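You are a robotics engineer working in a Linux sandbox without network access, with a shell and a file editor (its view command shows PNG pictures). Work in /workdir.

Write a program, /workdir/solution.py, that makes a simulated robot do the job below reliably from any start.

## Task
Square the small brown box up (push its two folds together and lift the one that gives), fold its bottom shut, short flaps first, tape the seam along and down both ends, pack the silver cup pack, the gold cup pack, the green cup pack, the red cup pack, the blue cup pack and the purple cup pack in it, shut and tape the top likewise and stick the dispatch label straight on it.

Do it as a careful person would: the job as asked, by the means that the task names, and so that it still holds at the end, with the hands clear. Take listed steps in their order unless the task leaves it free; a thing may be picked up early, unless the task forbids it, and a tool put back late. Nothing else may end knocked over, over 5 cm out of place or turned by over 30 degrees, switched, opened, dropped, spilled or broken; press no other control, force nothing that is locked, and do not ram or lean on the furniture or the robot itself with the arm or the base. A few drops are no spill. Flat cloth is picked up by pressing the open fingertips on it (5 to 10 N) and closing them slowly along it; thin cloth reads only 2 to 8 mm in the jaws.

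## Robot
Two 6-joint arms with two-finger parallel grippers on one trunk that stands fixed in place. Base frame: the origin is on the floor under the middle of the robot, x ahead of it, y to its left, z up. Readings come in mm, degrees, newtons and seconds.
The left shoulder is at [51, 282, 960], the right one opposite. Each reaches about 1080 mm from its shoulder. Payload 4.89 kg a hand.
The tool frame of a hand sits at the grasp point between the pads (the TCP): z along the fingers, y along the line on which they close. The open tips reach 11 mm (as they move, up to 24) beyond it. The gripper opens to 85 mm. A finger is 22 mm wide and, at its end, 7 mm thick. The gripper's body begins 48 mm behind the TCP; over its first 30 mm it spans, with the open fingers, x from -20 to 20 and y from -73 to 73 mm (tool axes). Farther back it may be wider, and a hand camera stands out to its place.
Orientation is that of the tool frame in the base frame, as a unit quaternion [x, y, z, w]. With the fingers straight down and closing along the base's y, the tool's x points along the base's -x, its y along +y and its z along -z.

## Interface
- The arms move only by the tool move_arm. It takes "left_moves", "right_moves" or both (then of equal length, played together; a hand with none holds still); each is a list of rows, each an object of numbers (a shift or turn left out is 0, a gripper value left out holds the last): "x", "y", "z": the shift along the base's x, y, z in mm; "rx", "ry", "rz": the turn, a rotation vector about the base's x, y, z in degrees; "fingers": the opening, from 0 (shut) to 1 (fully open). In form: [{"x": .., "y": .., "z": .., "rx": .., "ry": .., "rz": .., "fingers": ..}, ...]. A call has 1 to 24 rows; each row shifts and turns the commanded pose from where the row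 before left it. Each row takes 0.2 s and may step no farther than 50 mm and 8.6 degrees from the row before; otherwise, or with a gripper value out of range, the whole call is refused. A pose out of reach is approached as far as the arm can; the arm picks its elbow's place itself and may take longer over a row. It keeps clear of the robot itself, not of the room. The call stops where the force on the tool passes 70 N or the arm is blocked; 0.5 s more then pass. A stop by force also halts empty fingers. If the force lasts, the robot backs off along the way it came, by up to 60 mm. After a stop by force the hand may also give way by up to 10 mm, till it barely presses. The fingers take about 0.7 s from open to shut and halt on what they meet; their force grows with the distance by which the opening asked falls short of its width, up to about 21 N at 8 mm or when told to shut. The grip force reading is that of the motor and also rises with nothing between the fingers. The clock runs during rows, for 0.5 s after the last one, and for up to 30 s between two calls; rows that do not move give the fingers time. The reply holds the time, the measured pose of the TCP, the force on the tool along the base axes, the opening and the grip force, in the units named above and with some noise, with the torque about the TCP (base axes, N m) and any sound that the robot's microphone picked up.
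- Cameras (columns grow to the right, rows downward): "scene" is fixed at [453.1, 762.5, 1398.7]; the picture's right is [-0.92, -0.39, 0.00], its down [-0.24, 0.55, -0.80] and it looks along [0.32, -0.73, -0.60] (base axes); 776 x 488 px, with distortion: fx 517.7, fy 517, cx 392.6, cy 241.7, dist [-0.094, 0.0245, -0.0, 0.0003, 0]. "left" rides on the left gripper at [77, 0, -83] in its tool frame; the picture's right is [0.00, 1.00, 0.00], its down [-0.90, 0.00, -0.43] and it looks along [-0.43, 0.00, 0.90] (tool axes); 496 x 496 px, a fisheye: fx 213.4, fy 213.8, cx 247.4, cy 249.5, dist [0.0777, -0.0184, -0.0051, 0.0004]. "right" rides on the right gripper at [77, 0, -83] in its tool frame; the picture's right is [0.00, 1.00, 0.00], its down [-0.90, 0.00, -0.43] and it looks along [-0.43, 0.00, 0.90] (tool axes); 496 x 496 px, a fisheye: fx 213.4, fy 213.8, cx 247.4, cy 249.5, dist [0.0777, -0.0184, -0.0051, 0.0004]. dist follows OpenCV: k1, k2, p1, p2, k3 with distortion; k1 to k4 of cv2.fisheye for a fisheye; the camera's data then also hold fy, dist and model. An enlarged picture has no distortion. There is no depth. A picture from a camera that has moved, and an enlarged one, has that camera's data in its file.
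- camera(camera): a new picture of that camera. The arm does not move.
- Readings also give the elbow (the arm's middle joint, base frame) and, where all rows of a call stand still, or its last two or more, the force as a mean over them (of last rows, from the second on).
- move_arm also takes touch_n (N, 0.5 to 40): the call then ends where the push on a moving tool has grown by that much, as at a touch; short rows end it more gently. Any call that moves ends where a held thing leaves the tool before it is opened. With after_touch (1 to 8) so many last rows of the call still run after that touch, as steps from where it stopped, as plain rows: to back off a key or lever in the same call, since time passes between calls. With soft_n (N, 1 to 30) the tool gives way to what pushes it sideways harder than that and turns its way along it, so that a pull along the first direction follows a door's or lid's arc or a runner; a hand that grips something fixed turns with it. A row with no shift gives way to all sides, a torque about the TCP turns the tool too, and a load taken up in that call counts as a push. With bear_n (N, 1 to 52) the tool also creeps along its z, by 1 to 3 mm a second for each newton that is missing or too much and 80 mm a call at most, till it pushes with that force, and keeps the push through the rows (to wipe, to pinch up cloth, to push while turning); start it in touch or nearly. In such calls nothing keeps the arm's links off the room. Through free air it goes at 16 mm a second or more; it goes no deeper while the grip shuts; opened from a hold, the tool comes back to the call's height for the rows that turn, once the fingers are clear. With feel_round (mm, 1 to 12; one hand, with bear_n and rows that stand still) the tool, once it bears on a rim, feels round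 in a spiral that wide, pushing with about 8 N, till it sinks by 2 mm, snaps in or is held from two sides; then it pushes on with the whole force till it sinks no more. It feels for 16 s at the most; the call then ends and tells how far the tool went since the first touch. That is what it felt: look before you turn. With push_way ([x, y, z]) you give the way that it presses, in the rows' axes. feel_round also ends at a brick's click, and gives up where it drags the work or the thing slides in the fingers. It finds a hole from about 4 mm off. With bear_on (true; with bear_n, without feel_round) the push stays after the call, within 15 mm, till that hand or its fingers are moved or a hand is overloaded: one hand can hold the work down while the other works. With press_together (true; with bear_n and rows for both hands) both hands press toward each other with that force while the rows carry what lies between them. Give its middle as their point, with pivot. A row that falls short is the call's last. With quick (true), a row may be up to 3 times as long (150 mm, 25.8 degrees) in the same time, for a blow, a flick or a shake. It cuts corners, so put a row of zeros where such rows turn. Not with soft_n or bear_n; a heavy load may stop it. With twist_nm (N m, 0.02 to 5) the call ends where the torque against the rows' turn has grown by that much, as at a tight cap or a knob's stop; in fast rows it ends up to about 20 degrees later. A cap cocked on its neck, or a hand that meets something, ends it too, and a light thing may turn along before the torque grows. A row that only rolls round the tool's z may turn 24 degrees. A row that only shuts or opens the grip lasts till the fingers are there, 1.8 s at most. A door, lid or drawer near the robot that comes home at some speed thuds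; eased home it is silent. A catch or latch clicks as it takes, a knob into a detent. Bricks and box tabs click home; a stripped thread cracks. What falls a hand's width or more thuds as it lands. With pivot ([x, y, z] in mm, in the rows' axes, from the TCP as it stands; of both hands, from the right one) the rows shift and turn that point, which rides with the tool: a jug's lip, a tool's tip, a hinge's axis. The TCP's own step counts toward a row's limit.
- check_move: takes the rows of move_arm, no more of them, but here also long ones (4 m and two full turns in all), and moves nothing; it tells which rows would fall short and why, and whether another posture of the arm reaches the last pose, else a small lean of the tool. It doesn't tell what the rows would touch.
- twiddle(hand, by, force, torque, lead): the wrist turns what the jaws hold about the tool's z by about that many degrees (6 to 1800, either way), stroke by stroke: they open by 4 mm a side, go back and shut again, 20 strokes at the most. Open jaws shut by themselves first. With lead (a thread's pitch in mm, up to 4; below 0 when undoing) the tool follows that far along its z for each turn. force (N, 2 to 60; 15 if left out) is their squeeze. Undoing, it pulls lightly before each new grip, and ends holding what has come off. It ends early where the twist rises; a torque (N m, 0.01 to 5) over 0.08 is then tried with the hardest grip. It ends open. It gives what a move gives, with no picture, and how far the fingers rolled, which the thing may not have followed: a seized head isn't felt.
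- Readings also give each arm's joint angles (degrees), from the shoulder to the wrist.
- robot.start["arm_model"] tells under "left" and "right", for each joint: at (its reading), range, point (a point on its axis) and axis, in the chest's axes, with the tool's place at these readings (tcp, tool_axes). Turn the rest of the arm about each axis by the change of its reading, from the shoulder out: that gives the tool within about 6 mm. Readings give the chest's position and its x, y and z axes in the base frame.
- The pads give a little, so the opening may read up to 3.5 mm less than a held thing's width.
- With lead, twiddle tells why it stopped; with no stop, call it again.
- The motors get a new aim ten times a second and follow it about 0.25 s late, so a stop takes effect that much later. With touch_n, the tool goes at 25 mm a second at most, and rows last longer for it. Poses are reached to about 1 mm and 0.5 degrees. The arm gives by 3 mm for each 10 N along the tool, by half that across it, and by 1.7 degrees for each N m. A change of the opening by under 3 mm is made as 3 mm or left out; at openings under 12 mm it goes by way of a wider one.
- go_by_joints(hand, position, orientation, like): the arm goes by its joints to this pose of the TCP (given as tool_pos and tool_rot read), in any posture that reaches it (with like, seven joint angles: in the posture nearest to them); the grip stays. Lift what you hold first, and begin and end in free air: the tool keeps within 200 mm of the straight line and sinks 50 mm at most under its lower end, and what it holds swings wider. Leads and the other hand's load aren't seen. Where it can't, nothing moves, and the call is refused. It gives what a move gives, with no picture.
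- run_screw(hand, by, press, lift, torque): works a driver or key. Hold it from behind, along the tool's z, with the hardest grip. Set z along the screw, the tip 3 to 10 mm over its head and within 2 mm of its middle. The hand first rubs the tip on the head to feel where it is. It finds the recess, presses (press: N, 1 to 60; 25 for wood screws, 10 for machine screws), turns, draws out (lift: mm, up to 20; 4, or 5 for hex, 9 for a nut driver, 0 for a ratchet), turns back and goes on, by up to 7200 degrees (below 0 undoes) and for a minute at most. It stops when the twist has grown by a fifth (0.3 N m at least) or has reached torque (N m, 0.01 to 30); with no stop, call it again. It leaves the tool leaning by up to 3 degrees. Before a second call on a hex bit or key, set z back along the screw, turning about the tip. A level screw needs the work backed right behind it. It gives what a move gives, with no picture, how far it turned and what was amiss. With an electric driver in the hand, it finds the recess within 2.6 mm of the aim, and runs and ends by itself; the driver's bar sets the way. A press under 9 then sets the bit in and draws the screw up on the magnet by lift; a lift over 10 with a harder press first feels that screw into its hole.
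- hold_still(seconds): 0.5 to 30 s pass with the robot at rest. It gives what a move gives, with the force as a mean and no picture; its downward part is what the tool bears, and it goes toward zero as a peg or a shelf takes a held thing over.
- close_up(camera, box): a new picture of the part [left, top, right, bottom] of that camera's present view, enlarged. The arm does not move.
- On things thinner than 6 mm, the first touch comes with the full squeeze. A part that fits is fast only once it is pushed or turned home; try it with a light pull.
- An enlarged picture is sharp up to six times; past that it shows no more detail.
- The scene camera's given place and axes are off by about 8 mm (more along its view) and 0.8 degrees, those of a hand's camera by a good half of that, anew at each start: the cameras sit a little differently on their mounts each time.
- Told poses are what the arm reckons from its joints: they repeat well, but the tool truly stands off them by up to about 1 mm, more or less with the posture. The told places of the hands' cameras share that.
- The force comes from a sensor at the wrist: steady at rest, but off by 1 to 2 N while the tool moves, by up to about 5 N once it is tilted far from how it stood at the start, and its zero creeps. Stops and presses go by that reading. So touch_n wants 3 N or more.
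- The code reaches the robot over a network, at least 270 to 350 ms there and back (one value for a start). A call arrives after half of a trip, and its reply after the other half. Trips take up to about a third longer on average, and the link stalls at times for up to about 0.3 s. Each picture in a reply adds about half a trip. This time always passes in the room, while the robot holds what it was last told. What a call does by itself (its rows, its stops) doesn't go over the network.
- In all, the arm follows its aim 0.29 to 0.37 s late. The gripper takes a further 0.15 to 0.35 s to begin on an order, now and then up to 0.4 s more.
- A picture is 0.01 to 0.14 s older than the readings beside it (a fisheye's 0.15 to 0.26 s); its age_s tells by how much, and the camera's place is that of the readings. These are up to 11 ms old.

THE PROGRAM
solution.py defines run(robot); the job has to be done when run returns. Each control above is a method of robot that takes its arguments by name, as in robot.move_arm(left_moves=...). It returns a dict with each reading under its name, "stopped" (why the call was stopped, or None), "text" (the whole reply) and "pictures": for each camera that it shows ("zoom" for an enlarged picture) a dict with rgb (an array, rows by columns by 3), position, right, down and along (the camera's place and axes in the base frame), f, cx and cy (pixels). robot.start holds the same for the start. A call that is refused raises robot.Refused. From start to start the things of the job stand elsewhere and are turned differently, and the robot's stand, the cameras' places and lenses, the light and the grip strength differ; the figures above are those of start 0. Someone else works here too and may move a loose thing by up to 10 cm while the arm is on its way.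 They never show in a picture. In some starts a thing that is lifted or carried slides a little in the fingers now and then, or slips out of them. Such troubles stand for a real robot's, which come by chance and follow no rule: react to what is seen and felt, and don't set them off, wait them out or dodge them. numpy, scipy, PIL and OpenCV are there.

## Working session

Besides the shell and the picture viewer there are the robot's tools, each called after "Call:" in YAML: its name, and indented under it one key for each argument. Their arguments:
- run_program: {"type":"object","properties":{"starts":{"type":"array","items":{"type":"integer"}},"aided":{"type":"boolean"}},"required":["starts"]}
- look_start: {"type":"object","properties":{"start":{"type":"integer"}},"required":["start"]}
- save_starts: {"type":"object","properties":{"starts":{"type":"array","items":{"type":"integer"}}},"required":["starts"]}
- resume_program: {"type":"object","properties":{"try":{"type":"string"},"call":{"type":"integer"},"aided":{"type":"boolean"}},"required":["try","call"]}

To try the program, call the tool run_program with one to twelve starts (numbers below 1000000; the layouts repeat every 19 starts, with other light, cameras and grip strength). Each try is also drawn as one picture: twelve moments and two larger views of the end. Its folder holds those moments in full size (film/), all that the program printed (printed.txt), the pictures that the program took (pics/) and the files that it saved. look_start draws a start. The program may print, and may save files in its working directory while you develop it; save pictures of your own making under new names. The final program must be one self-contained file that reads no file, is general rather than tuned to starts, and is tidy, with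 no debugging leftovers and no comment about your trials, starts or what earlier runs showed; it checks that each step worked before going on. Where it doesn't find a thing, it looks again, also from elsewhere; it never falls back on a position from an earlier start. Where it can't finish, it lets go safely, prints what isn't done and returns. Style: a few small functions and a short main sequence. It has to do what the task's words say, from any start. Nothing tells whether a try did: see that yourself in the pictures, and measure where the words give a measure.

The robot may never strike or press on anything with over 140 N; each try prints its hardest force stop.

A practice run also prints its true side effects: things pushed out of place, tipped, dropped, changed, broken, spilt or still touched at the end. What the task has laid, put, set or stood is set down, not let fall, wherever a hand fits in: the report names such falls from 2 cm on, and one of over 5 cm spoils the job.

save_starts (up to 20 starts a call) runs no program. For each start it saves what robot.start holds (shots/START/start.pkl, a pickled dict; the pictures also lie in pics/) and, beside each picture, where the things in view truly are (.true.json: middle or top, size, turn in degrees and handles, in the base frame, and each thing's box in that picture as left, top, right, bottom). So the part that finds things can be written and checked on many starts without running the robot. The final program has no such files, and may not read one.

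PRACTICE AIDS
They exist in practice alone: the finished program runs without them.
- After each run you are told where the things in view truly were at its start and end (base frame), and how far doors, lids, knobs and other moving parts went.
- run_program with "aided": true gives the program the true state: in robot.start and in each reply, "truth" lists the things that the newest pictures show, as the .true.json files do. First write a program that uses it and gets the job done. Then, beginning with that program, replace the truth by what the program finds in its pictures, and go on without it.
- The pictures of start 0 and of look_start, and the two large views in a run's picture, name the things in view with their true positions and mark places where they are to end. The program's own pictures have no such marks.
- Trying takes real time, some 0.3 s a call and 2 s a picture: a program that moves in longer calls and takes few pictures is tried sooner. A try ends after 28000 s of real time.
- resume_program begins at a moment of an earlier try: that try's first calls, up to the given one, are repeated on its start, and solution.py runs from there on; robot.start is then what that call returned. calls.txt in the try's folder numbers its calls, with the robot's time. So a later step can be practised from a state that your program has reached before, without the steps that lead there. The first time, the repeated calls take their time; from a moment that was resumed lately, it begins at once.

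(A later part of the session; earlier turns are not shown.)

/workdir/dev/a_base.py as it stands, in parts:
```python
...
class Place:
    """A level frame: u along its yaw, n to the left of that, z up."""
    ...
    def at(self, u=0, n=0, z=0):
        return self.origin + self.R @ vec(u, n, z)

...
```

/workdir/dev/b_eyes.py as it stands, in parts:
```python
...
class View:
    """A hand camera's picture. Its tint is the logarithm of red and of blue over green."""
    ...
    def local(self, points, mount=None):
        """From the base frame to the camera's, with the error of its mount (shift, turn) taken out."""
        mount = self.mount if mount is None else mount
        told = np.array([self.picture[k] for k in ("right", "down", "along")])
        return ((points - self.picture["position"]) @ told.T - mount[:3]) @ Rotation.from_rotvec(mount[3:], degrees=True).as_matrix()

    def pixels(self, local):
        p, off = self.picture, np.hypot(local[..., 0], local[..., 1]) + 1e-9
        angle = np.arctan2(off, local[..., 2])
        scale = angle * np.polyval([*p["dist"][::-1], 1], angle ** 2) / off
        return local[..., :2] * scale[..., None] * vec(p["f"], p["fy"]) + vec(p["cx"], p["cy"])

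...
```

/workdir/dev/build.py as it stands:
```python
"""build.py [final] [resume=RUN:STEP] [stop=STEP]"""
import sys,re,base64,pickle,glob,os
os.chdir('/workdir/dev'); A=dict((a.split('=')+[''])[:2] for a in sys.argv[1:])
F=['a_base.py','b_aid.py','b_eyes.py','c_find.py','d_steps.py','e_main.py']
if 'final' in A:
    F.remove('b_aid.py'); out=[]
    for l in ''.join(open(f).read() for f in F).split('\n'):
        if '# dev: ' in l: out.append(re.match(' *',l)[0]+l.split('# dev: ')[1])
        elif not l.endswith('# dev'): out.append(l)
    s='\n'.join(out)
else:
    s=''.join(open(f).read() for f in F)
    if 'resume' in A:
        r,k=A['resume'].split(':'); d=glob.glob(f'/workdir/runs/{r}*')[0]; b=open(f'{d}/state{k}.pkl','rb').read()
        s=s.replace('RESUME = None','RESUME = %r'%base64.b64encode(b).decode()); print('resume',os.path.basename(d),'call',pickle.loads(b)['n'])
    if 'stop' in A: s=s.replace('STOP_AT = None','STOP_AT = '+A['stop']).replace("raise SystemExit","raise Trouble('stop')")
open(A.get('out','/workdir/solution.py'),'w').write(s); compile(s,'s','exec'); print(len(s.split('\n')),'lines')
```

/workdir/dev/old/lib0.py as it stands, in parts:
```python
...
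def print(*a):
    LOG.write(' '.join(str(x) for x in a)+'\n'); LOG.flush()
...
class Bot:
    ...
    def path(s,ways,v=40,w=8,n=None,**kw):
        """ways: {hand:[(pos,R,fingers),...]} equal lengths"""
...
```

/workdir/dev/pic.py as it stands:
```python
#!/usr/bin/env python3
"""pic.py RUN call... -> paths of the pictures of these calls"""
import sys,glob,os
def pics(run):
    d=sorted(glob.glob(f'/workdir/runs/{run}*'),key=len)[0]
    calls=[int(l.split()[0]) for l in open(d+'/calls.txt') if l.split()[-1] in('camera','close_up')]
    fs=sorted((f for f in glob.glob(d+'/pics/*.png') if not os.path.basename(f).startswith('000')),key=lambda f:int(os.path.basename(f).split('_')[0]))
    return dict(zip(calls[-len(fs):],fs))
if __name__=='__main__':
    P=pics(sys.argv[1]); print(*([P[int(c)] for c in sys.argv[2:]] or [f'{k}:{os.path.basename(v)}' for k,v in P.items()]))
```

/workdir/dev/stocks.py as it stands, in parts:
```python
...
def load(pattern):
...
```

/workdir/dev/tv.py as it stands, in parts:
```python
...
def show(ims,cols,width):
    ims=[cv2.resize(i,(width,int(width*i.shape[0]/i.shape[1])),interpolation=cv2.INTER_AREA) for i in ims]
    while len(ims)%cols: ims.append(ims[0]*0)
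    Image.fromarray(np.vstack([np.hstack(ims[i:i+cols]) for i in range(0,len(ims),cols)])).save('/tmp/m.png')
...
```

```bash
cd /workdir/dev; cat b_eyes.py c_find.py
```

```text
# ---------------------------------------------------------------- seeing

CARD_TINT = vec(0.17, -0.38)


class View:
    """A hand camera's picture. Its tint is the logarithm of red and of blue over green."""

    def __init__(self, picture, side, mount, cast):
        self.picture, self.side, self.mount = picture, side, mount
        logs = np.log(cv2.GaussianBlur(np.asarray(picture["rgb"], np.float32), (0, 0), 0.7) + 8)
        self.light = logs.mean(2)
        self.tint = logs[..., ::2] - logs[..., 1:2] - cast.astype(np.float32)
        rows, columns = np.indices(self.light.shape)
        self.clear = (np.hypot(rows - picture["cy"], columns - picture["cx"]) < 240) & (rows < 385)

    def channel(self, colour):
        """Above zero where the picture has that colour."""
        red, blue = self.tint[..., 0], self.tint[..., 1]
        if colour == "white":
            return (self.light - np.maximum(cv2.dilate(self.light, np.ones((31, 31))), 4.7) + 0.3) / 2
        return {"brown": red - blue - 0.38, "red": red + blue / 2 - 0.35}[colour]

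    def local(self, points, mount=None):
        """From the base frame to the camera's, with the error of its mount (shift, turn) taken out."""
        mount = self.mount if mount is None else mount
        told = np.array([self.picture[k] for k in ("right", "down", "along")])
        return ((points - self.picture["position"]) @ told.T - mount[:3]) @ Rotation.from_rotvec(mount[3:], degrees=True).as_matrix()

    def pixels(self, local):
        p, off = self.picture, np.hypot(local[..., 0], local[..., 1]) + 1e-9
        angle = np.arctan2(off, local[..., 2])
        scale = angle * np.polyval([*p["dist"][::-1], 1], angle ** 2) / off
        return local[..., :2] * scale[..., None] * vec(p["f"], p["fy"]) + vec(p["cx"], p["cy"])

    def sample(self, image, pixels):
        """The image at these pixels; NaN where the camera does not see."""
        image = np.where(self.clear.reshape(*self.clear.shape, *[1] * (image.ndim - 2)), image, np.nan)
        return cv2.remap(image.astype(np.float32), pixels.astype(np.float32), None, cv2.INTER_LINEAR, borderValue=[np.nan] * 4)

    def outline(self, corners):
        """Points round the outline of a convex solid, as blends of its corners, with the outward ways in the picture."""
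        flat = corners @ axes(unit(corners).mean(0), X)
        ring = cv2.convexHull((flat[:, :2] / flat[:, 2:]).astype(np.float32), returnPoints=False)[:, 0]
        ends, blends, onward = np.eye(len(corners)), [], []
        for a, b in zip(ring, np.roll(ring, -1)):
            count = max(1, int(np.linalg.norm(self.pixels(corners[a]) - self.pixels(corners[b])) / 4))
            mixes = [(count - i - 0.5) * ends[a] + (i + 0.5) * ends[b] for i in range(count)] / np.linalg.norm(corners, axis=1)
            blends += list(mixes / mixes.sum(1, keepdims=True))
            onward += [unit(corners[b] - corners[a])] * count
        points = np.array(blends) @ corners
        along = unit(self.pixels(points + onward) - self.pixels(points))
        return np.array(blends), np.column_stack([along[:, 1], -along[:, 0]])

    def border(self, corners, colour, reach):
        """Where the colour ends within reach (pixels) of the outline, and how much of the outline is in view."""
        blends, outward = self.outline(corners)
        start, offsets = self.pixels(blends @ corners), np.arange(-reach - 3, reach + 3.1, 0.5)
        lines = self.sample(self.channel(colour), start[:, None] + offsets[:, None] * outward[:, None])
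        inside = np.clip(0.5 + 8 * lines, 0, 1)
        fall = np.nan_to_num((lines[:, 4:-8] - lines[:, 8:-4]) * inside[:, :-12] * (1 - inside[:, 12:]))
        fall = np.maximum(fall, 0) * (1 - 0.5 * (offsets[6:-6] / reach) ** 2)
        peak = np.maximum(fall - 0.7 * fall.max(1, keepdims=True), 1e-9)
        peak *= abs(offsets[6:-6] - offsets[6:-6][fall.argmax(1), None]) < 2
        offset, found = peak @ offsets[6:-6] / peak.sum(1), fall.max(1) > 0.04
        seen = np.isfinite(lines[:, len(offsets) // 2]).sum()
        return blends[found], (start + offset[:, None] * outward)[found], outward[found], seen


def fit(views, model, start, spread, colour, reaches=(30, 20, 12, 6, 3, 3)):
    """Varies the values till the solids of model(view, values) fill the colour's patch in all views.

    Gives the values and the share of the outline that lies on the patch's border."""
    start, spread, values = vec(*start), vec(*spread), vec(*start)
    for reach in reaches:
        borders = [[v.border(solid, colour, reach) for solid in model(v, values)] for v in views]

        def misses(trial):
            return np.concatenate([((v.pixels(blends @ solid) - pixels) * outward).sum(1)
                                   for v, found in zip(views, borders)
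                                   for solid, (blends, pixels, outward, _) in zip(model(v, trial), found)])

        def costs(change):
            miss = misses(values + change) / (reach / 4)
            return np.r_[np.sign(miss) * np.sqrt(np.log1p(miss ** 2)) / 2, (values + change - start) / spread]

        values = values + least_squares(costs, 0 * values, x_scale=spread, max_nfev=15).x
    seen = sum(border[3] for found in borders for border in found)
    return values, (abs(misses(values)) < 2).sum() / max(seen, 30)


def level_grid(middle, half, step):
    """Points on the level plane through the middle: x grows with the column, y with the row."""
    xs, ys = np.meshgrid(*[np.arange(-h, h + 1, step) for h in half])
    return middle + np.dstack([xs, ys, 0 * xs])


def placed(solid, x, y, z, yaw):
    return solid @ turn(UP, yaw).T + vec(x, y, z)


def search(view, solids, colour, middle, half, yaws, step=4):
    """The (x, y, yaw) near the middle at which the solids, seen from above, best match a patch of the colour."""
    size = int(np.abs(np.vstack(solids)[:, :2]).max() * 1.25 / step) + 6
    grid = level_grid(middle + np.vstack(solids)[:, 2].max() * UP, np.add(half, size * step), step)
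    patch = view.sample(view.channel(colour), view.pixels(view.local(grid)))
    patch, best = np.nan_to_num(np.clip(8 * patch, -1, 1)), []
    for yaw in yaws:
        shape = np.zeros((2 * size + 1, 2 * size + 1), np.float32)
        for solid in solids:
            cv2.fillConvexPoly(shape, cv2.convexHull(np.int32(placed(solid, 0, 0, 0, yaw)[:, :2] / step + size + 0.5)), 1)
        band = cv2.dilate(shape, np.ones((9, 9))) - shape
        match = cv2.matchTemplate(patch, shape / shape.sum() - band / band.sum(), cv2.TM_CCORR)
        row, column = np.unravel_index(match.argmax(), match.shape)
        best.append((match.max(), *grid[row + size, column + size, :2], yaw))
    return max(best)[1:]


def locate(views, solids, colour, guess, half, swing, least=0.6):
    """The place of a thing that lies within half (x, y) and swing (yaw) of the guess, or None."""
    z = guess.origin[2]
    rough = search(views[0], solids, colour, guess.origin, half, guess.yaw + np.arange(-swing, swing + 1, 5))
    (x, y, yaw), share = fit(views, lambda v, q: [v.local(placed(s, q[0], q[1], z, q[2])) for s in solids],
                             rough, (50, 50, 20), colour, (12, 6, 3, 3))
    log("   locate", colour, vec(x, y, yaw), round(share, 2))  # dev
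    return Place(x, y, z, yaw) if share > least else None


def block(us, ns, zs):
    return np.array([(u, n, z) for u in us for n in ns for z in zs], float)


def rounded_block(low, high, radius):
    insets = [(0, 1, 1), (1, 0, 1), (1, 1, 0), (0.3, 0.3, 1), (0.3, 1, 0.3), (1, 0.3, 0.3)]
    return np.vstack([block(*zip(low + radius * vec(*inset), high - radius * vec(*inset))) for inset in insets])


FLAT_BOX = np.vstack([block([-218], [-141.5, 141.5], [0, 14]), block([218], [-141.5, 141.5], [0, 4])])
HANDLE = rounded_block(vec(-59, -10.7, -18), vec(72.5, 10.7, 15), 5)
HUB = np.array([vec(130.3, 26.8, 23) + 36.7 * heading(a) for a in range(0, 360, 15)])
LABEL = block([-59.5, 59.5], [-46.5, 46.5], [-2])


def lying_shape(wall_angle):
    bottom = block([-HALF_LONG - 2, HALF_LONG + 2], [-141, 141], [0])
    return np.vstack([bottom, bottom + vec(-180 * cos(wall_angle), 0, 180 * sin(wall_angle) + 2 * CARD)])


def standing_shape(height):
    return block([-HALF_LONG - 2, HALF_LONG + 2], [-HALF_WIDE - CARD, HALF_WIDE + CARD], [0, height])


def locate_box(views, shape, guess, size):
    """The place of the box with this shape near the guess, and the size that fits it, or (None, None)."""
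    for shift in (0, 0), (70, 0), (-70, 0), (0, 70), (0, -70):
        start = (*(guess.origin[:2] + shift), guess.yaw, size)
        (x, y, yaw, seen), share = fit(views, lambda v, q: [v.local(placed(shape(q[3]), q[0], q[1], TABLE, q[2]))],
                                       start, (50, 50, 20, 30), "brown")
        log("   box", shape.__name__, vec(x, y, yaw, seen), round(share, 2))  # dev
        if share > 0.5:
            return Place(x, y, guess.origin[2], yaw), seen
    return None, None


CUP_TINTS = {"silver": (-0.09, -0.12), "gold": (0.07, -0.44), "green": (-0.33, -0.37),
             "red": (0.36, -0.16), "blue": (-0.21, 0.15), "purple": (0.10, 0.19)}
RIM_HIGH, WAIST_HIGH = 63, 48
# A cup pack's outline from above, as (x, y, azimuth that it faces there): standing, and lying with its rim toward x.
STANDING = [(25 * cos(a), 25 * sin(a), a) for a in range(0, 360, 10)]
LYING = ([(x, y, 90) for x in range(-18, 31, 6) for y in (-26, 26)] + [(34, y, 0) for y in range(-18, 19, 9)]
         + [(-34, y, 0) for y in (-10, 0, 10)] + [(-28, 21, 130), (-25, 23.5, 130), (-28, -21, 50), (-25, -23.5, 50)])


def edges_on(view, grid):
    """For every ten degrees of azimuth, how clearly the points of a level 1 mm grid lie on an edge that faces there."""
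    top = view.sample(np.dstack([3 * view.tint, view.light]), view.pixels(view.local(grid)))
    slopes = [np.nan_to_num(cv2.Sobel(cv2.GaussianBlur(top, (0, 0), 1), -1, *way) / 8) for way in ((1, 0), (0, 1))]
    steep = [np.linalg.norm(float(cos(a)) * slopes[0] + float(sin(a)) * slopes[1], axis=2) for a in range(0, 180, 10)]
    return [np.tanh((steep[i] - steep[i - 9]) / 0.05) for i in range(18)]


def outline_shown(edges, outline, yaw=0):
    """How much of the outline shows round each point of the grid."""
    offsets = placed(np.array(outline), 0, 0, yaw, yaw)
    return np.mean([cv2.warpAffine(edges[round(way / 10) % 18], np.array([[1, 0, -x], [0, 1, -y]]), edges[0].shape[::-1])
                    for x, y, way in offsets], 0)


def peak(scores, grid):
    return scores.max(), grid[np.unravel_index(scores.argmax(), scores.shape)]


def rim_shown(view, foot, within):
    """How well a pack is seen to stand within so many mm of the foot, and where."""
    grid = level_grid(foot + RIM_HIGH * UP, (30 + within, 30 + within), 1)
    return peak(outline_shown(edges_on(view, grid), STANDING)[30:-30, 30:-30], level_grid(foot, (within, within), 1))


def agreed(scores):
    """What the two best views say, give or take 3 mm."""
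    return np.sort([cv2.dilate(score, np.ones((7, 7))) + score / 99 for score in scores], 0)[-2:].mean(0)


def tints_on(view, grid):
    """The mean tint within 22 mm of the points of a level 1 mm grid."""
    disc = cv2.circle(np.zeros((45, 45), np.float32), (22, 22), 22, 1, -1)
    return cv2.filter2D(np.nan_to_num(view.sample(view.tint, view.pixels(view.local(grid)))), -1, disc / disc.sum())


def locate_cups(views, colours):
    """The feet of those cup packs that stand upright on the table."""
    grid, feet = level_grid(vec(800, -130, TABLE + RIM_HIGH), (300, 260), 1), {}
    rims, tints = [outline_shown(edges_on(v, grid), STANDING) for v in views], [tints_on(v, grid) for v in views]
    for colour in colours:
        score, top = peak(agreed(rims - 3 * np.linalg.norm(np.subtract(tints, CUP_TINTS[colour]), axis=3)), grid)
        log("   cup", colour, top, round(score, 2))  # dev
        if score > 0.52:
            feet[colour] = top - RIM_HIGH * UP
    return feet


class Stray(Place):
    """The middle of a pack that has fallen. It lies with its rim toward the yaw, or stands on either end."""

    def __init__(self, x, y, floor, yaw, lies, score=1):
        super().__init__(x, y, floor + (CUP_WIDE if lies else CUP_HIGH) / 2, yaw)
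        self.lies, self.score = lies, score


def locate_strays(views, bench, middle, half):
    """What looks like fallen packs of any colour near the middle, in the box or beside it, where there is room for one.

    The straight edges of card look like those of a lying pack, so card's colour counts against that."""
    found, floor = [], bench.floor(middle)
    for lies, outline, height in ((True, LYING, CUP_WIDE / 2), (False, STANDING, WAIST_HIGH)):
        grid = level_grid(vec(*middle[:2], floor + height), np.add(half, 40), 1)
        edges, free = [edges_on(view, grid) for view in views], bench.room(grid, bench.in_box(middle)) > 16
        card = lies * np.maximum(0, np.min([tints_on(view, grid) @ (1, -1) for view in views], 0) - 0.4)
        for yaw in range(0, 360, 10) if lies else [0]:
            score, (x, y, _) = peak((agreed([outline_shown(e, outline, yaw) for e in edges]) - 2 * card) * free, grid)
            found.append(Stray(x, y, floor, yaw, lies, score))
    return found


# ---------------------------------------------------------------- finding the things

FLAT_AREA, GUN_AREA, LABEL_AREA = Place(750, 200, TABLE, 90), Place(720, 590, TABLE + 29, -10), Place(1000, -120, TABLE + 75, 0)
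GUN_LOOKS = [facing(vec(*at), vec(790, 570, TABLE), camera)
             for *at, camera in ((690, 560, 1040, 180), (650, 660, 1080, 200), (720, 460, 1080, 150))]
LABEL_LOOKS = [facing(vec(*at), LABEL_AREA.origin, camera)
               for *at, camera in ((830, -140, 1000, 180), (780, -220, 1040, 220), (780, -60, 1040, 160))]
CUP_LOOKS = [facing(vec(*at), vec(x, -150, TABLE), camera)
             for *at, x, camera in ((700, -160, 1030, 760, 200), (820, -170, 1020, 900, 180), (740, -200, 1030, 790, 270))]
FLAT_LOOKS = {side: [facing(vec(*at), FLAT_AREA.origin, camera) for *at, camera in looks] for side, looks in (
    ("left", ((740, 300, 1030, 90), (680, 260, 1030, 180), (760, 220, 1030, 270))),
    ("right", ((660, -20, 1020, 120), (620, 20, 1020, 210), (640, 80, 1020, 300))))}


def look_from(arms, side, poses):
    for pose in poses:
        arms.move(**{side: [pose]})
        yield arms.views(side)[0]


def learn_cast(arms, views, points):
    """Takes each camera's colour cast from those of the points that are browner than most, which lie on the card."""
    for side in HANDS:
        own = [v for v in views if v.side == side]
        tints = np.vstack([v.sample(v.tint, v.pixels(v.local(points))).reshape(-1, 2) for v in own])
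        brown = tints @ (1, -1)
        more = np.median(tints[brown > np.nanpercentile(brown, 80) - 0.1], 0) - CARD_TINT
        arms.cast[side] = arms.cast[side] + more
        for view in own:
            view.tint -= more.astype(np.float32)


def calibrate(arms):
    """Sees the flat box from all round with each hand, and so learns how the cameras sit and how they tint."""
    for _ in range(3):
        arms.home(*HANDS)
        views = list(look_from(arms, "right", FLAT_LOOKS["right"]))
        arms.home("right")
        views += look_from(arms, "left", FLAT_LOOKS["left"])
        arms.home("left")
        learn_cast(arms, views, level_grid(FLAT_AREA.origin, (150, 200), 10))
        rough = search(views[4], [FLAT_BOX], "brown", FLAT_AREA.origin, (170, 220), range(50, 131, 5))
        found, share = fit(views, lambda v, q: [v.local(placed(FLAT_BOX, q[0], q[1], TABLE, q[2]),
                                                        q[3:9] if v.side == "left" else q[9:])],
                           (*rough, *[0] * 12), (100, 100, 30) + (4, 4, 4, 0.4, 0.4, 0.4) * 2, "brown")
        log("   calibrated", found, round(share, 2))  # dev
        if share > 0.75:
            break
    require(share > 0.75, "the flat box is not to be seen")
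    arms.mount = {"left": found[3:9], "right": found[9:]}


def look_for(arms, side, looks, *how):
    """Locates a thing from the first of the looks that shows it."""
    return next(filter(None, (locate([view], *how) for view in look_from(arms, side, looks))), None)


def find_thing(arms, side, looks, name, *how):
    place = look_for(arms, side, looks, *how)
    require(place, f"the {name} is not to be seen")
    return place


def find_flat_box(arms):
    return find_thing(arms, "left", [FLAT_LOOKS["left"][1], HOME["left"]], "flat box",
                      [FLAT_BOX], "brown", FLAT_AREA, (170, 220), 40)


def find_gun(arms):
    return find_thing(arms, "left", GUN_LOOKS, "tape gun", [HANDLE, HUB], "red", GUN_AREA, (200, 220), 60)


def find_label(arms):
    return find_thing(arms, "right", LABEL_LOOKS, "label", [LABEL], "white", LABEL_AREA, (130, 170), 50)


def find_box(arms, shape, guess, size, sides=HANDS):
    """Looks from the hands' waiting places and, failing that, from farther off."""
    for back in (0, 70):
        arms.home(*sides, back=back)
        box, seen = locate_box(arms.views(*sides), shape, guess, size)
        truth(arms, "box")  # dev
        if box:
            break
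    return box, seen


def find_standing_box(arms, guess, top, trouble, sides=HANDS):
    """The box, which has to reach up to top above its flaps' hinges."""
    height = guess.origin[2] - TABLE + top
    box, seen = find_box(arms, standing_shape, guess, height, sides)
    require(box and abs(seen - height) < 12, trouble)
    return box


class Bench:
    """Where the things are."""

    def __init__(self, arms):
        calibrate(arms)
        self.gun, self.label = find_gun(arms), find_label(arms)
        self.box, self.wall_angle, self.cups, self.packed, self.strays = None, None, {}, {}, []
        self.look_at_cups(arms)

    def look_at_cups(self, arms):
        """Someone may have moved one since the last look."""
        for height in (0, 50):
            seen = locate_cups(list(look_from(arms, "right", [raised(pose, height) for pose in CUP_LOOKS])), CUP_TINTS)
            self.cups.update(seen)
            if len(seen) == len(CUP_TINTS):
                break
        arms.home("right")

    def things(self):
        """Discs that cover the tape gun, the label's feeder and the cup packs."""
        gun = [(u, 0, 18) for u in (-45, -15, 15, 45)] + [(80, 10, 30), (129, 25, 58), (190, -15, 30), (235, -32, 18)]
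        feeder = [(u, n, 38) for u in (-3, 57) for n in (-30, 30)]
        cups = [(*foot[:2], CUP_WIDE / 2) for foot in (*self.cups.values(), *self.packed.values())]
        strays = [stray.discs([(-8, 0, 27), (12, 0, 29)]) for stray in self.strays]
        return np.vstack([self.gun.discs(gun), self.label.discs(feeder), *cups, *strays])

    def in_box(self, point):
        return self.box.outside(HALF_LONG, HALF_WIDE, point) < 0

    def floor(self, point):
        return BOX_FLOOR if self.in_box(point) else TABLE

    def room(self, points, in_box=False, taken=UP):
        """The level room round points in the open box or beside it, apart from a pack that is taken at that point."""
        walls = self.box.outside(HALF_LONG + 2, HALF_WIDE + 2, points) * (-1 if in_box else 1) - 2
        things = np.min([np.linalg.norm(points[..., :2] - (x, y), axis=-1) - radius for x, y, radius in self.things()
                         if np.linalg.norm(taken[:2] - (x, y)) > 14], 0)
        heights = points[..., 2] - TABLE
        return np.minimum(np.where(heights < WALL + FLAP + 10, walls, 99), np.where(heights < CUP_HIGH + 10, things, 99))

    def room_for_box(self, x, y, z, yaw, margin):
        """That place, or as far to the left of it as the cup packs make it necessary."""
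        places = [Place(x, y + shift, z, yaw) for shift in range(0, 61, 5)]
        return max(places, key=lambda place: min(margin, place.gap(HALF_LONG + CARD, HALF_WIDE + CARD, self.things())))
```

```bash
cd /workdir/dev; cat dry.py; cat /tmp/ed1.py | head -20; cat sumry.py; grep -n "tape \[\|seat\|SLIP" /workdir/runs/078*/log.txt | cut -c1-220
```

```text
"""dry.py [layouts] : kinematic dry run with stubbed vision; -v lists each call"""
import sys,os,io,json,glob,re,contextlib,numpy as np
from multiprocessing import Pool
import mock,lay
GUNS={1:(694,541,-10)}
for f in glob.glob('/workdir/runs/036_*/truth.json'):
    g=json.load(open(f))['red tape gun']; GUNS[int(f.split('start')[1].split('/')[0])%19]=(*g['handles'][0][:2],g['yaw'])
if os.path.exists('/workdir/dev/guns.json'): GUNS.update({int(k):v for k,v in json.load(open('/workdir/dev/guns.json')).items()})
def one(L):
    os.makedirs(f'/tmp/mock{L}',exist_ok=True); os.chdir(f'/tmp/mock{L}')
    g={}; exec(open('/workdir/solution.py').read(),g); m=mock.Mock(); m.obst.pop('cups'); T=lay.truth(L); P=g['Place']; vec=g['vec']
    b=T['small brown box inside']; y=np.radians(b['yaw']); c=np.array(b['top'][:2])+44.5*np.array([-np.sin(y),np.cos(y)]); yaw=b['yaw']+180
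    S={'flat':P(*(vec(*c,740)-90*g['heading'](yaw)),yaw)}
    gun=GUNS.get(L,(c[0]-30,c[1]+290,-12)); l=T['dispatch label']
    def locate(views,solids,colour,guess,*a):
        if colour=='brown': return S['flat']
        if colour=='red': return P(*gun[:2],769,gun[2])
        return P(*l['centre'],l['yaw']+90) if guess.origin[2]==815 else guess
    sr=g['slide_route']; ofb=g['on_flat_box']
    def on_flat(f,h):
        if h==60: S['flat']=f
        return ofb(f,h)
    g.update(learn_cast=lambda *a:0,locate=locate,on_flat_box=on_flat,locate_box=lambda v,s,guess,size:(guess,size),search=lambda *a:(0,0,0),fit=lambda v,m,start,*a:(np.array(start,float),1),
      locate_cups=lambda v,cols,*a:{k:vec(*T[k+' cup pack']['centre'][:2],740) for k in cols},
      feel=lambda arms,free,guess,f,gv:(arms.move(left=[free,guess],step=6,swing=4),0)[1],require=lambda *a:None,truth=lambda *a:None,snap=lambda *a,**k:None,seam_taped_=0,holds_cup=lambda a:1,rim_shown=lambda v,f,w:(1,f),true_off=lambda *a:0,true_sag=lambda a:0)
    if os.environ.get('SEAT'):
        import itertools; cyc=itertools.cycle([0,1, 0,0,1, 0,0,0,1, 0,0,0,0,1, 0,0,0,0,0, 0,0,0,0,0]); g['Seat'].look=lambda *a:np.full(5,np.nan if next(cyc) else 0)
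        st=g['seam_taped']; c2=itertools.cycle([0,1]); g['seam_taped']=lambda *a:(st(*a),next(c2))[1]
    else: g['Seat'].look=lambda *a:np.zeros(5)
    class FV:
        tint=np.zeros((2,2))
        def sample(s,*a): return -np.ones((2,1))*(abs(np.arange(33)-16)<9)-0.2
        pixels=local=channel=lambda s,*a:0
    g['Arms'].views=lambda s,*h:[FV() for _ in h]
    g['Arms'].heard=property(lambda s:['rip','snap'],lambda s,v:None)
    w=g['Arms'].width; g['Arms'].width=lambda s,h:w(s,h) or 22
    bg=g['begin']
    def begin(a,b,t):
        print('STEP',t[0][0]); bg(a,b,t); m.obst.pop('box',0)
        if 'label' in t[0][0] or 'tape the top' in t[0][0]: m.obst['box']=([-134,-94,-103],[134,94,3],b.box)
        if 'tape the bottom' in t[0][0]: m.obst['box']=([-134,-94,-192],[134,94,3],b.box)
        m.obst['leaflet']=([925,0,740],[1100,420,760])
        m.obst['gun']=([65,-45,-29],[250,80,29],b.gun); m.obst['handle']=([-60,-12,-29],[72,12,18],b.gun)
        if 'tape' in t[0][0]: m.obst.pop('gun'); m.obst.pop('handle')
        m.obst['feeder']=([-33,-60,-75],[87,60,0],b.label)
    g['begin']=begin
    out=io.StringIO()
    with contextlib.redirect_stdout(out): g['run'](m)
    lines=out.getvalue().split('\n'); open('calls.txt','w').write(out.getvalue()); bad=[]; step='survey'
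    for ln in lines:
        if ln.startswith('STEP'): step=ln[5:]
        elif ln and ln[0].isdigit():
            cl=float(ln.split('clear ')[1].split()[0]); e=max(int(x) for x in re.findall(r'\.\.(\d+)',ln)); st=max(int(x) for x in re.findall(r'step(\d+)',ln)); s5=min(float(x) for x in re.findall(r's5=([\d.]+)',ln))
            if 'SHORT' in ln or cl<8 or e>147 or st>26 or s5<0.2: bad.append(f'   [{step}] {ln}')
        elif ln: bad.append(ln)
    route=[x.replace('   low way','').replace('   slot','|').replace('   way','').replace(' ','').rstrip()+' ' for x in open('log.txt') if re.match('   (low way|way)',x)]
    return f'layout {L} t={m.t:.0f} gun{tuple(int(x) for x in gun)} '+''.join(route).rstrip()+''.join('\n'+x for x in bad[:12])
if __name__=='__main__':
    for r in Pool(os.cpu_count()).imap(one,[int(a) for a in sys.argv[1:]] or range(19)): print(r,flush=True)
def sub(f,a,b,n=1):
    s=open(f).read(); assert s.count(a)==n,(f,a,s.count(a)); open(f,'w').write(s.replace(a,b))
#!/usr/bin/env python3
"""sumry.py NNN : unusual events of each run in a batch"""
import sys,glob,re
for f in sorted(glob.glob(f'/workdir/runs/{sys.argv[1]}_*/log.txt')):
    L=open(f,errors='ignore').read().split('\n'); step=-1; ev=[]; grip=''
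    for l in L:
        if l.startswith('== STEP'): step=int(l.split()[2])
        n=re.search(r'#(\d+)',l); n=n[1] if n else ''
        if 'left the tool' in l and step in (1,2,3,4,5,6,7): ev.append(f'{step}:slip{n}')
        if 'thud' in l: ev.append(f'{step}:THUD{n}')
        if l.startswith('TROUBLE'): ev.append(l)
        if l.startswith('on roll'): ev.append('onroll')
        if m:=re.match(r'   seat \[(.*?)\] (\S+) grip (\S+)',l):
            grip=m[3]
            if float(m[2])<.6: ev.append(f'{step}:seat{m[2]}')
        if m:=re.match(r'   (stands|close \[.*?\]) (\S+)',l):
            if float(m[2])<.75: ev.append(m[1][:5]+m[2])
        if m:=re.match(r'   (box \w+|locate \w+|calibrated) \[.*?\] (\S+)',l):
            if float(m[2])<(.7 if 'box' in m[1] or 'white' in m[1] else .5 if 'brown' in m[1] else .8): ev.append(f'{step}:{m[1]}={m[2]}')
        if m:=re.match(r'set (\d+)',l):
            if int(m[1])>5: ev.append('set'+m[1])
        if l.startswith('   stray [') : ev.append('stray'+l.split()[-1])
        if l.startswith('   route') and step==0: ev.append('r')
        if l.startswith('label pinched'): ev.append('L')
    print(f.split('/')[3][4:],grip,' '.join(ev))
4:   seat [-0.2 -0.2  1.4 -0.2 -0.6] 0.89 grip 43.5 true h[ 0.3 -0.2 -0.6] c[ 0.6  0.1 -0.6] swing 0.0
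6:   seat [-0.6  1.4 -0.6  0.  -0.3] 0.96 grip 43.6 true h[ 0.3 -0.1 -1.9] c[ 0.4 -0.2  0.6] swing 1.6
8:   seat [-0.6  1.5 -0.5  0.1 -0.9] 0.95 grip 43.7 true h[-0.2 -0.8 -2.5] c[-0.3  0.1  0.4] swing 1.8
17:   SLIP
23:   seat [ 0.1 -0.1  1.2 -0.2 -0.9] 0.89 grip 43.9 true h[ 0.5 -0.2 -0.4] c[-0.3  0.  -0.2] swing 0.1
25:   SLIP
33:   seat [ 1.2 -1.4  0.1 -0.7  0.1] 0.87 grip 44.0 true h[-0.  -0.   0.5] c[-0.  -0.   0.3] swing -0.1
35:   seat [ 0.2  0.5 -0.9  0.  -1.3] 0.96 grip 43.7 true h[-0.7 -0.7 -0.6] c[-0.7 -0.2  1.2] swing 1.2
37:   seat [ 0.5  0.3 -0.6  0.1 -1.5] 0.93 grip 43.8 true h[-1.1 -0.3  0.3] c[-0.9 -0.4  0.3] swing -0.0
46:   seat [ 0.3  0.3 -0.5 -0.6 -1.7] 0.91 grip 43.7 true h[-0.9 -0.8 -0.2] c[-0.5  0.4  1. ] swing 0.7
57:   seat [-0.2  3.2 -0.2 -0.3 -1.5] 0.94 grip 44.0 true h[-1.3 -0.1 -2.6] c[-1.9  0.1  2.2] swing 3.0
67:   tape [-10.  -1.  -2.  -2.  -2.  50.  50.  49.  53.  16.  12.   9.]
71:   seat [-0.1 -0.4  1.  -0.1 -1.5] 0.88 grip 43.6 true h[0.6 0.4 0.4] c[ 0.1 -0.   0.1] swing -0.2
73:   seat [-9.2 -6.7  0.8  1.3 -3.7] 0.89 grip 43.9 true h[9.3 0.1 7.1] c[ 8.6 -0.6 -3.5] swing -6.5
75:   seat [-8.7 -6.6  0.2  0.9 -3.9] 0.88 grip 43.8 true h[8.2 0.3 7.5] c[ 8.  -0.1 -3.3] swing -6.6
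83:   seat [-9.  -7.   1.1  0.3 -3.6] 0.91 grip 43.2 true h[ 8.6 -0.9  7.9] c[ 8.1  0.8 -3.1] swing -6.7
84:   SLIP
90:   seat [ 0.4 -0.4  0.9 -0.1 -1.2] 0.88 grip 43.8 true h[ 0.1 -0.2  0.4] c[ 0.4 -0.5  0.9] swing 0.3
92:   seat [-0.2  0.4 -0.6  0.1 -2. ] 0.94 grip 44.5 true h[-0.2 -0.3  0.4] c[-0.  -0.4  1.1] swing 0.4
94:   seat [-0.3  0.5 -0.4  0.3 -2. ] 0.93 grip 43.4 true h[-0.2  0.3 -0.1] c[ 0.1 -0.3  1.2] swing 0.7
103:   seat [-0.7  0.3 -0.5 -0.5 -2.2] 0.91 grip 44.6 true h[ 0.1 -1.3  0.1] c[ 0.6 -0.1  0.9] swing 0.5
114:   seat [-1.3  2.1 -0.  -0.2 -2.3] 0.95 grip 44.0 true h[-0.4 -1.2 -1.2] c[-1.  -0.4  1.8] swing 1.9
124:   tape [nan 16. 44. 46. 48. 48. 49. 50. 50. 18. 13. 13.]
125:   tape [30. 32. 34. 34. 35. 33. 36. 35. 38. 55. 55. 55.]
```

```bash
cd /workdir/dev; cat tv.py; cat tapecheck.py; ls /workdir/runs/078*/pics | tail -8; sed -n 118,130p /workdir/runs/078*/log.txt | cut -c1-200; cat exp.py; cat b_aid.py
```

```text
import sys,json,time,numpy as np,cv2
from PIL import Image
import vis
exec(open('/workdir/dev/a_base.py').read()); exec(open('/workdir/dev/b_eyes.py').read())
np.set_printoptions(precision=1,suppress=True,linewidth=200)
S=(38,40,42,46,48,50,51,53)
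def V(path,mount=None,cast=None):
    side='left' if path.endswith('_l') else 'right'
    return View(vis.load(path),side,np.zeros(6) if mount is None else mount[side],np.zeros(2) if cast is None else cast[side])
def truth(s): return json.load(open(f'/workdir/runs/036_start{s}/truth.json'))
def flat_true(T):
    b=T['small brown box']; yaw=b['yaw']+180; return np.r_[(np.array(b['centre'])-90*heading(yaw))[:2],yaw]
def draw(v,solids,colour=None,reach=3,scale=2):
    im=cv2.resize(np.asarray(v.picture['rgb']),None,fx=scale,fy=scale,interpolation=cv2.INTER_CUBIC)
    for s in solids:
        B,o=v.outline(s)
        for p in v.pixels(B@s): cv2.circle(im,tuple(((p+.5)*scale-.5).round().astype(int).tolist()),1,(0,255,0),-1)
        if colour:
            for p in v.border(s,colour,reach)[1]: cv2.circle(im,tuple(((p+.5)*scale-.5).round().astype(int).tolist()),1,(255,0,255),-1)
    return im
def show(ims,cols,width):
    ims=[cv2.resize(i,(width,int(width*i.shape[0]/i.shape[1])),interpolation=cv2.INTER_AREA) for i in ims]
    while len(ims)%cols: ims.append(ims[0]*0)
    Image.fromarray(np.vstack([np.hstack(ims[i:i+cols]) for i in range(0,len(ims),cols)])).save('/tmp/m.png')
from pic import pics
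def log(*a): print(*a)
def PV(run,call,cal=True):
    import pickle,glob
    f=pics(run)[call]; side='left' if 'left' in f else 'right'; st=sorted(glob.glob(f.split('/pics')[0]+'/state*.pkl'))
    s=pickle.load(open(st[0],'rb')) if cal and st else None
    return View(vis.load(f[:-4]),side,s['mount'][side] if s else np.zeros(6),s['cast'][side] if s else np.zeros(2))
def tool_of(v):
    p=v.picture; C=np.array([p[k] for k in('right','down','along')]); T=np.array([[0,1,0],unit(vec(-.9,0,-.43)),unit(vec(-.43,0,.9))]); R=C.T@T
    return p['position']-R@vec(77,0,-83),R
"""tapecheck.py NNN... : rectified seam (top + near leg) from the looks after each taping of dev runs"""
from tv import *
import glob,re,pickle
tiles=[]
for d in sorted(sum((glob.glob(f'/workdir/runs/{n}_*') for n in sys.argv[1:]),[])):
    run=d.split('/')[-1]
    for step in (4,8):
        try: st=pickle.load(open(f'{d}/state{step}.pkl','rb'))
        except FileNotFoundError: continue
        box=Place(*st['box']); P=pics(run); calls=[c for c in P if c<=st['n']][-2:]
        v=[PV(run,c) for c in calls]; v={x.side:x for x in v}
        s,n=np.meshgrid(np.arange(-205,140,.75),np.arange(32,-32,-1.))
        top=np.dstack([np.maximum(s,-133.6),n,np.minimum(2,2+s+133.6)])
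        rgb=np.asarray(v['right'].picture['rgb']); im=cv2.remap(rgb,v['right'].pixels(v['right'].local(box.origin+top@box.R.T)).astype(np.float32),None,cv2.INTER_LINEAR)
        t=v['right'].sample(v['right'].tint,v['right'].pixels(v['right'].local(box.origin+top@box.R.T)))
        o=np.clip(np.nan_to_num(-(t[...,1]+0.38))*400,0,255).astype(np.uint8); im=np.dstack([o,o,o])
        cv2.putText(im,f'{run[:3]}_{run[9:]}:{step}',(2,10),0,.4,(0,255,0)); tiles.append(im)
show(tiles,3,460)
417_left.json
417_left.png
418_right.json
418_right.png
421_left.json
421_left.png
422_right.json
422_right.png
roll [133.9 -31.9  35. ] #230 t=724 | l e[2.  2.7 1.6] F[5.1,4.5,-2.1] w22.4
   ! #231 move_arm 728.3 heard: snap
roll [134.9 -31.9  50. ] #231 t=728 | l e[2.4 3.3 0.1] F[4.4,3.6,-5.8] w22.4
laid True #237 t=750 | l e[-0.6 -0.4  0.8] F[0.2,-1.2,-2.0] w22.0
   box standing_shape [706.3 147.9  36.4 190.6] 0.94
     T#243 bbf=90 bw=90 fbf=90 lbf=93 rbf=93 rtf=-0 rw=90 | in [707.0, 149.0, 926.0] -144.0 | front [652.0, 223.0, 881.0] -144.0 90
   tape [nan 16. 44. 46. 48. 48. 49. 50. 50. 18. 13. 13.]
   tape [30. 32. 34. 34. 35. 33. 36. 35. 38. 55. 55. 55.]
done
"""exp.py RUN STEP file : solution.py = dev build + file (which defines go(arms, bench)); for resume_program at any call"""
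import sys,subprocess
subprocess.run(['python3','/workdir/dev/build.py',f'resume={sys.argv[1]}:{sys.argv[2]}'])
s=open('/workdir/solution.py').read()+'\nKEEP=%d\n'%(len(sys.argv)>4)+open(sys.argv[3]).read()+'''
def run(robot):
    arms = Arms(robot); arms.robot = Tap(robot); aim = dict(arms.aim)
    bench = resumed(arms, list(STEPS)); arms.aim = arms.aim if KEEP else aim; arms.robot.n = 0
    try: go(arms, bench)
    except Trouble as t: log("TROUBLE", t)
'''
open('/workdir/solution.py','w').write(s)


import json, pickle, base64
from PIL import Image
LOG = open('log.txt', 'w')
np.set_printoptions(precision=1, suppress=True, linewidth=200)
RESUME = None
STOP_AT = None
def log(*a):
    LOG.write(' '.join(str(x) for x in a) + '\n'); LOG.flush()
def note(arms, tag, hs=HANDS):
    L = arms.reply
    log(tag, '#%d t=%.0f' % (arms.robot.n, L['time_s']), *[('| %s e%s F%s w%.1f' % (h[0], arms.pose(h)[0] - arms.aim[h][0], L[h + '_contact_force'], L[h + '_gripper_width'])).replace(', ', ',') for h in hs])
def truth(arms, key, cam=None):
    if cam: arms.robot.camera(camera=cam)
    T = arms.robot.T
    if not T: return
    if key == 'box':
        t = T.get('small brown box inside', {}); u = T.get('small brown box', {})
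        log('     T#%d' % arms.robot.n, ' '.join('%s=%.0f' % (''.join(w[0] for w in n.split()[3:]), t['now']) for n, t in sorted(T.items()) if 'now' in t), '| in', t.get('top'), t.get('yaw'), '| front', u.get('centre'), u.get('yaw'), u.get('tilt'))
    else:
        for n, t in T.items():
            if key in n and (key != 'red' or 'cup' in n): log('     T#%d' % arms.robot.n, n, *[t[k] for k in ('centre', 'yaw', 'tilt', 'handles') if k in t])
def snap(arms, name, *cams, keys=()):
    for c in cams or ('scene',): arms.robot.camera(camera=c)
    log('   snap', name, '#%d' % arms.robot.n)
    for k in keys or (name,): truth(arms, k)
def true_seat(arms):
    t = arms.robot.T.get('red tape gun')
    if not t or 'handles' not in t: return None
    p, R, _ = arms.pose('left'); G = R @ GRASP[1].T; o = p - G @ GRASP[0]
    h, c = (np.array(t['handles'][0]) - o) @ G, (np.array(t['centre']) - o) @ G
    return 'h%s c%s swing %.1f' % (h, c - (93.5, 17.5, 0), np.degrees(np.arctan2(c[2] - h[2], c[0] - h[0])))
def true_sag(arms):
    p = arms.pose('right')[0]; c = [(np.array(t['centre']) + (0, 0, 20) - p, t['tilt']) for n, t in arms.robot.T.items() if 'cup pack' in n]
    return '%s t%s' % min(c, key=lambda a: np.linalg.norm(a[0])) if c else None
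def true_off(arms, foot):
    c = [(foot - np.array(t['centre']))[:2] for n, t in arms.robot.T.items() if 'cup pack' in n]
    return min(c, key=np.linalg.norm) if c else None
class Tap:
    """logs stops and sounds of every call"""
    def __init__(s, r): s.r = r; s.start = r.start; s.Refused = r.Refused; s.n = 0; s.T = {}; s.last = ''
    def __getattr__(s, n):
        def f(**k):
            r = getattr(s.r, n)(**k); s.n += 1
            if n in ('camera', 'close_up'):
                if s.last != 'camera': s.T = {}
                s.T.update({t['name']: t for t in r.get('truth', []) or []})
            s.last = n
            extra = [l[:150] for l in r.get('text', '').split('\n') if l and not l.startswith(('time_s', 'left', 'right', 'chest', 'stop'))] if n not in ('camera', 'close_up') else []
            if r.get('stopped'): extra.append(r['stopped'][:90])
            if extra: log('   ! #%d' % s.n, n, r.get('time_s'), *extra)
            return r
        return f
def begin(arms, bench, todo):
    P = lambda p: p and (*p.origin.tolist(), float(p.yaw))
    state = dict(mount=arms.mount, cast=arms.cast, aim=arms.aim, step=len(STEPS) - len(todo), n=arms.robot.n, cups=bench.cups, wall_angle=bench.wall_angle,
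                 **{k: P(getattr(bench, k)) for k in ('gun', 'label', 'box')})
    pickle.dump(state, open('state%d.pkl' % state['step'], 'wb'))
    log('== STEP', state['step'], todo[0][0], '#%d' % arms.robot.n, 't=%.0f' % arms.reply['time_s'])
    if state['step'] == STOP_AT: raise SystemExit
def resumed(arms, todo):
    if not RESUME: return None
    s = pickle.loads(base64.b64decode(RESUME)); bench = Bench.__new__(Bench)
    arms.mount, arms.cast, arms.aim, arms.robot.n = s['mount'], s['cast'], s['aim'], s['n']
    bench.cups, bench.wall_angle, bench.packed, bench.strays = s['cups'], s['wall_angle'], {}, []
    for k in ('gun', 'label', 'box'): setattr(bench, k, s[k] and Place(*s[k]))
    del todo[:s['step']]
    return bench
```

```bash
cd /workdir/dev; cat > /tmp/t1.py <<'E'
import sys; sys.path.insert(0,'/workdir/dev')
from tv import *
import pickle,glob
run='078_start119'
P=pics(run); print(sorted(P)[-6:])
st=pickle.load(open('/workdir/runs/071_start119/state3.pkl','rb'))
box=Place(706.3,147.9,932,36.4)
ims=[]
for c in sorted(P)[-2:]:
    f=P[c]; side='left' if 'left' in f else 'right'
    v=View(vis.load(f[:-4]),side,st['mount'][side],st['cast'][side])
    end=1 if side=='left' else -1
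    across=np.array([[box.at(end*133.6,n,z) for n in range(-48,49,6)] for z in (-12,-27,-42)])
    px=v.pixels(v.local(across))
    rgb=cv2.remap(np.asarray(v.picture['rgb']),px.astype(np.float32),None,cv2.INTER_LINEAR)
    print(side); print(rgb[1].tolist())
    im=cv2.resize(np.asarray(v.picture['rgb']),None,fx=1.5,fy=1.5)
    for p in px.reshape(-1,2): cv2.circle(im,tuple((p*1.5).astype(int).tolist()),1,(0,255,0),-1)
    ims.append(im)
show(ims,2,640)
E
./py /tmp/t1.py
```

```text
[331, 347, 365, 366, 369, 370]
left
[[87, 76, 43], [85, 69, 41], [83, 69, 41], [82, 70, 42], [87, 64, 33], [87, 62, 30], [89, 63, 30], [89, 63, 30], [93, 65, 36], [85, 59, 27], [87, 62, 30], [86, 60, 27], [87, 68, 39], [81, 69, 39], [82, 70, 41], [80, 69, 43], [81, 69, 40]]
right
[[99, 80, 50], [95, 77, 47], [94, 76, 47], [90, 73, 46], [88, 72, 44], [83, 52, 14], [85, 52, 14], [83, 54, 16], [77, 48, 12], [78, 49, 15], [74, 46, 11], [72, 47, 12], [71, 48, 16], [71, 57, 34], [80, 64, 39], [83, 67, 42], [88, 71, 43]]
```

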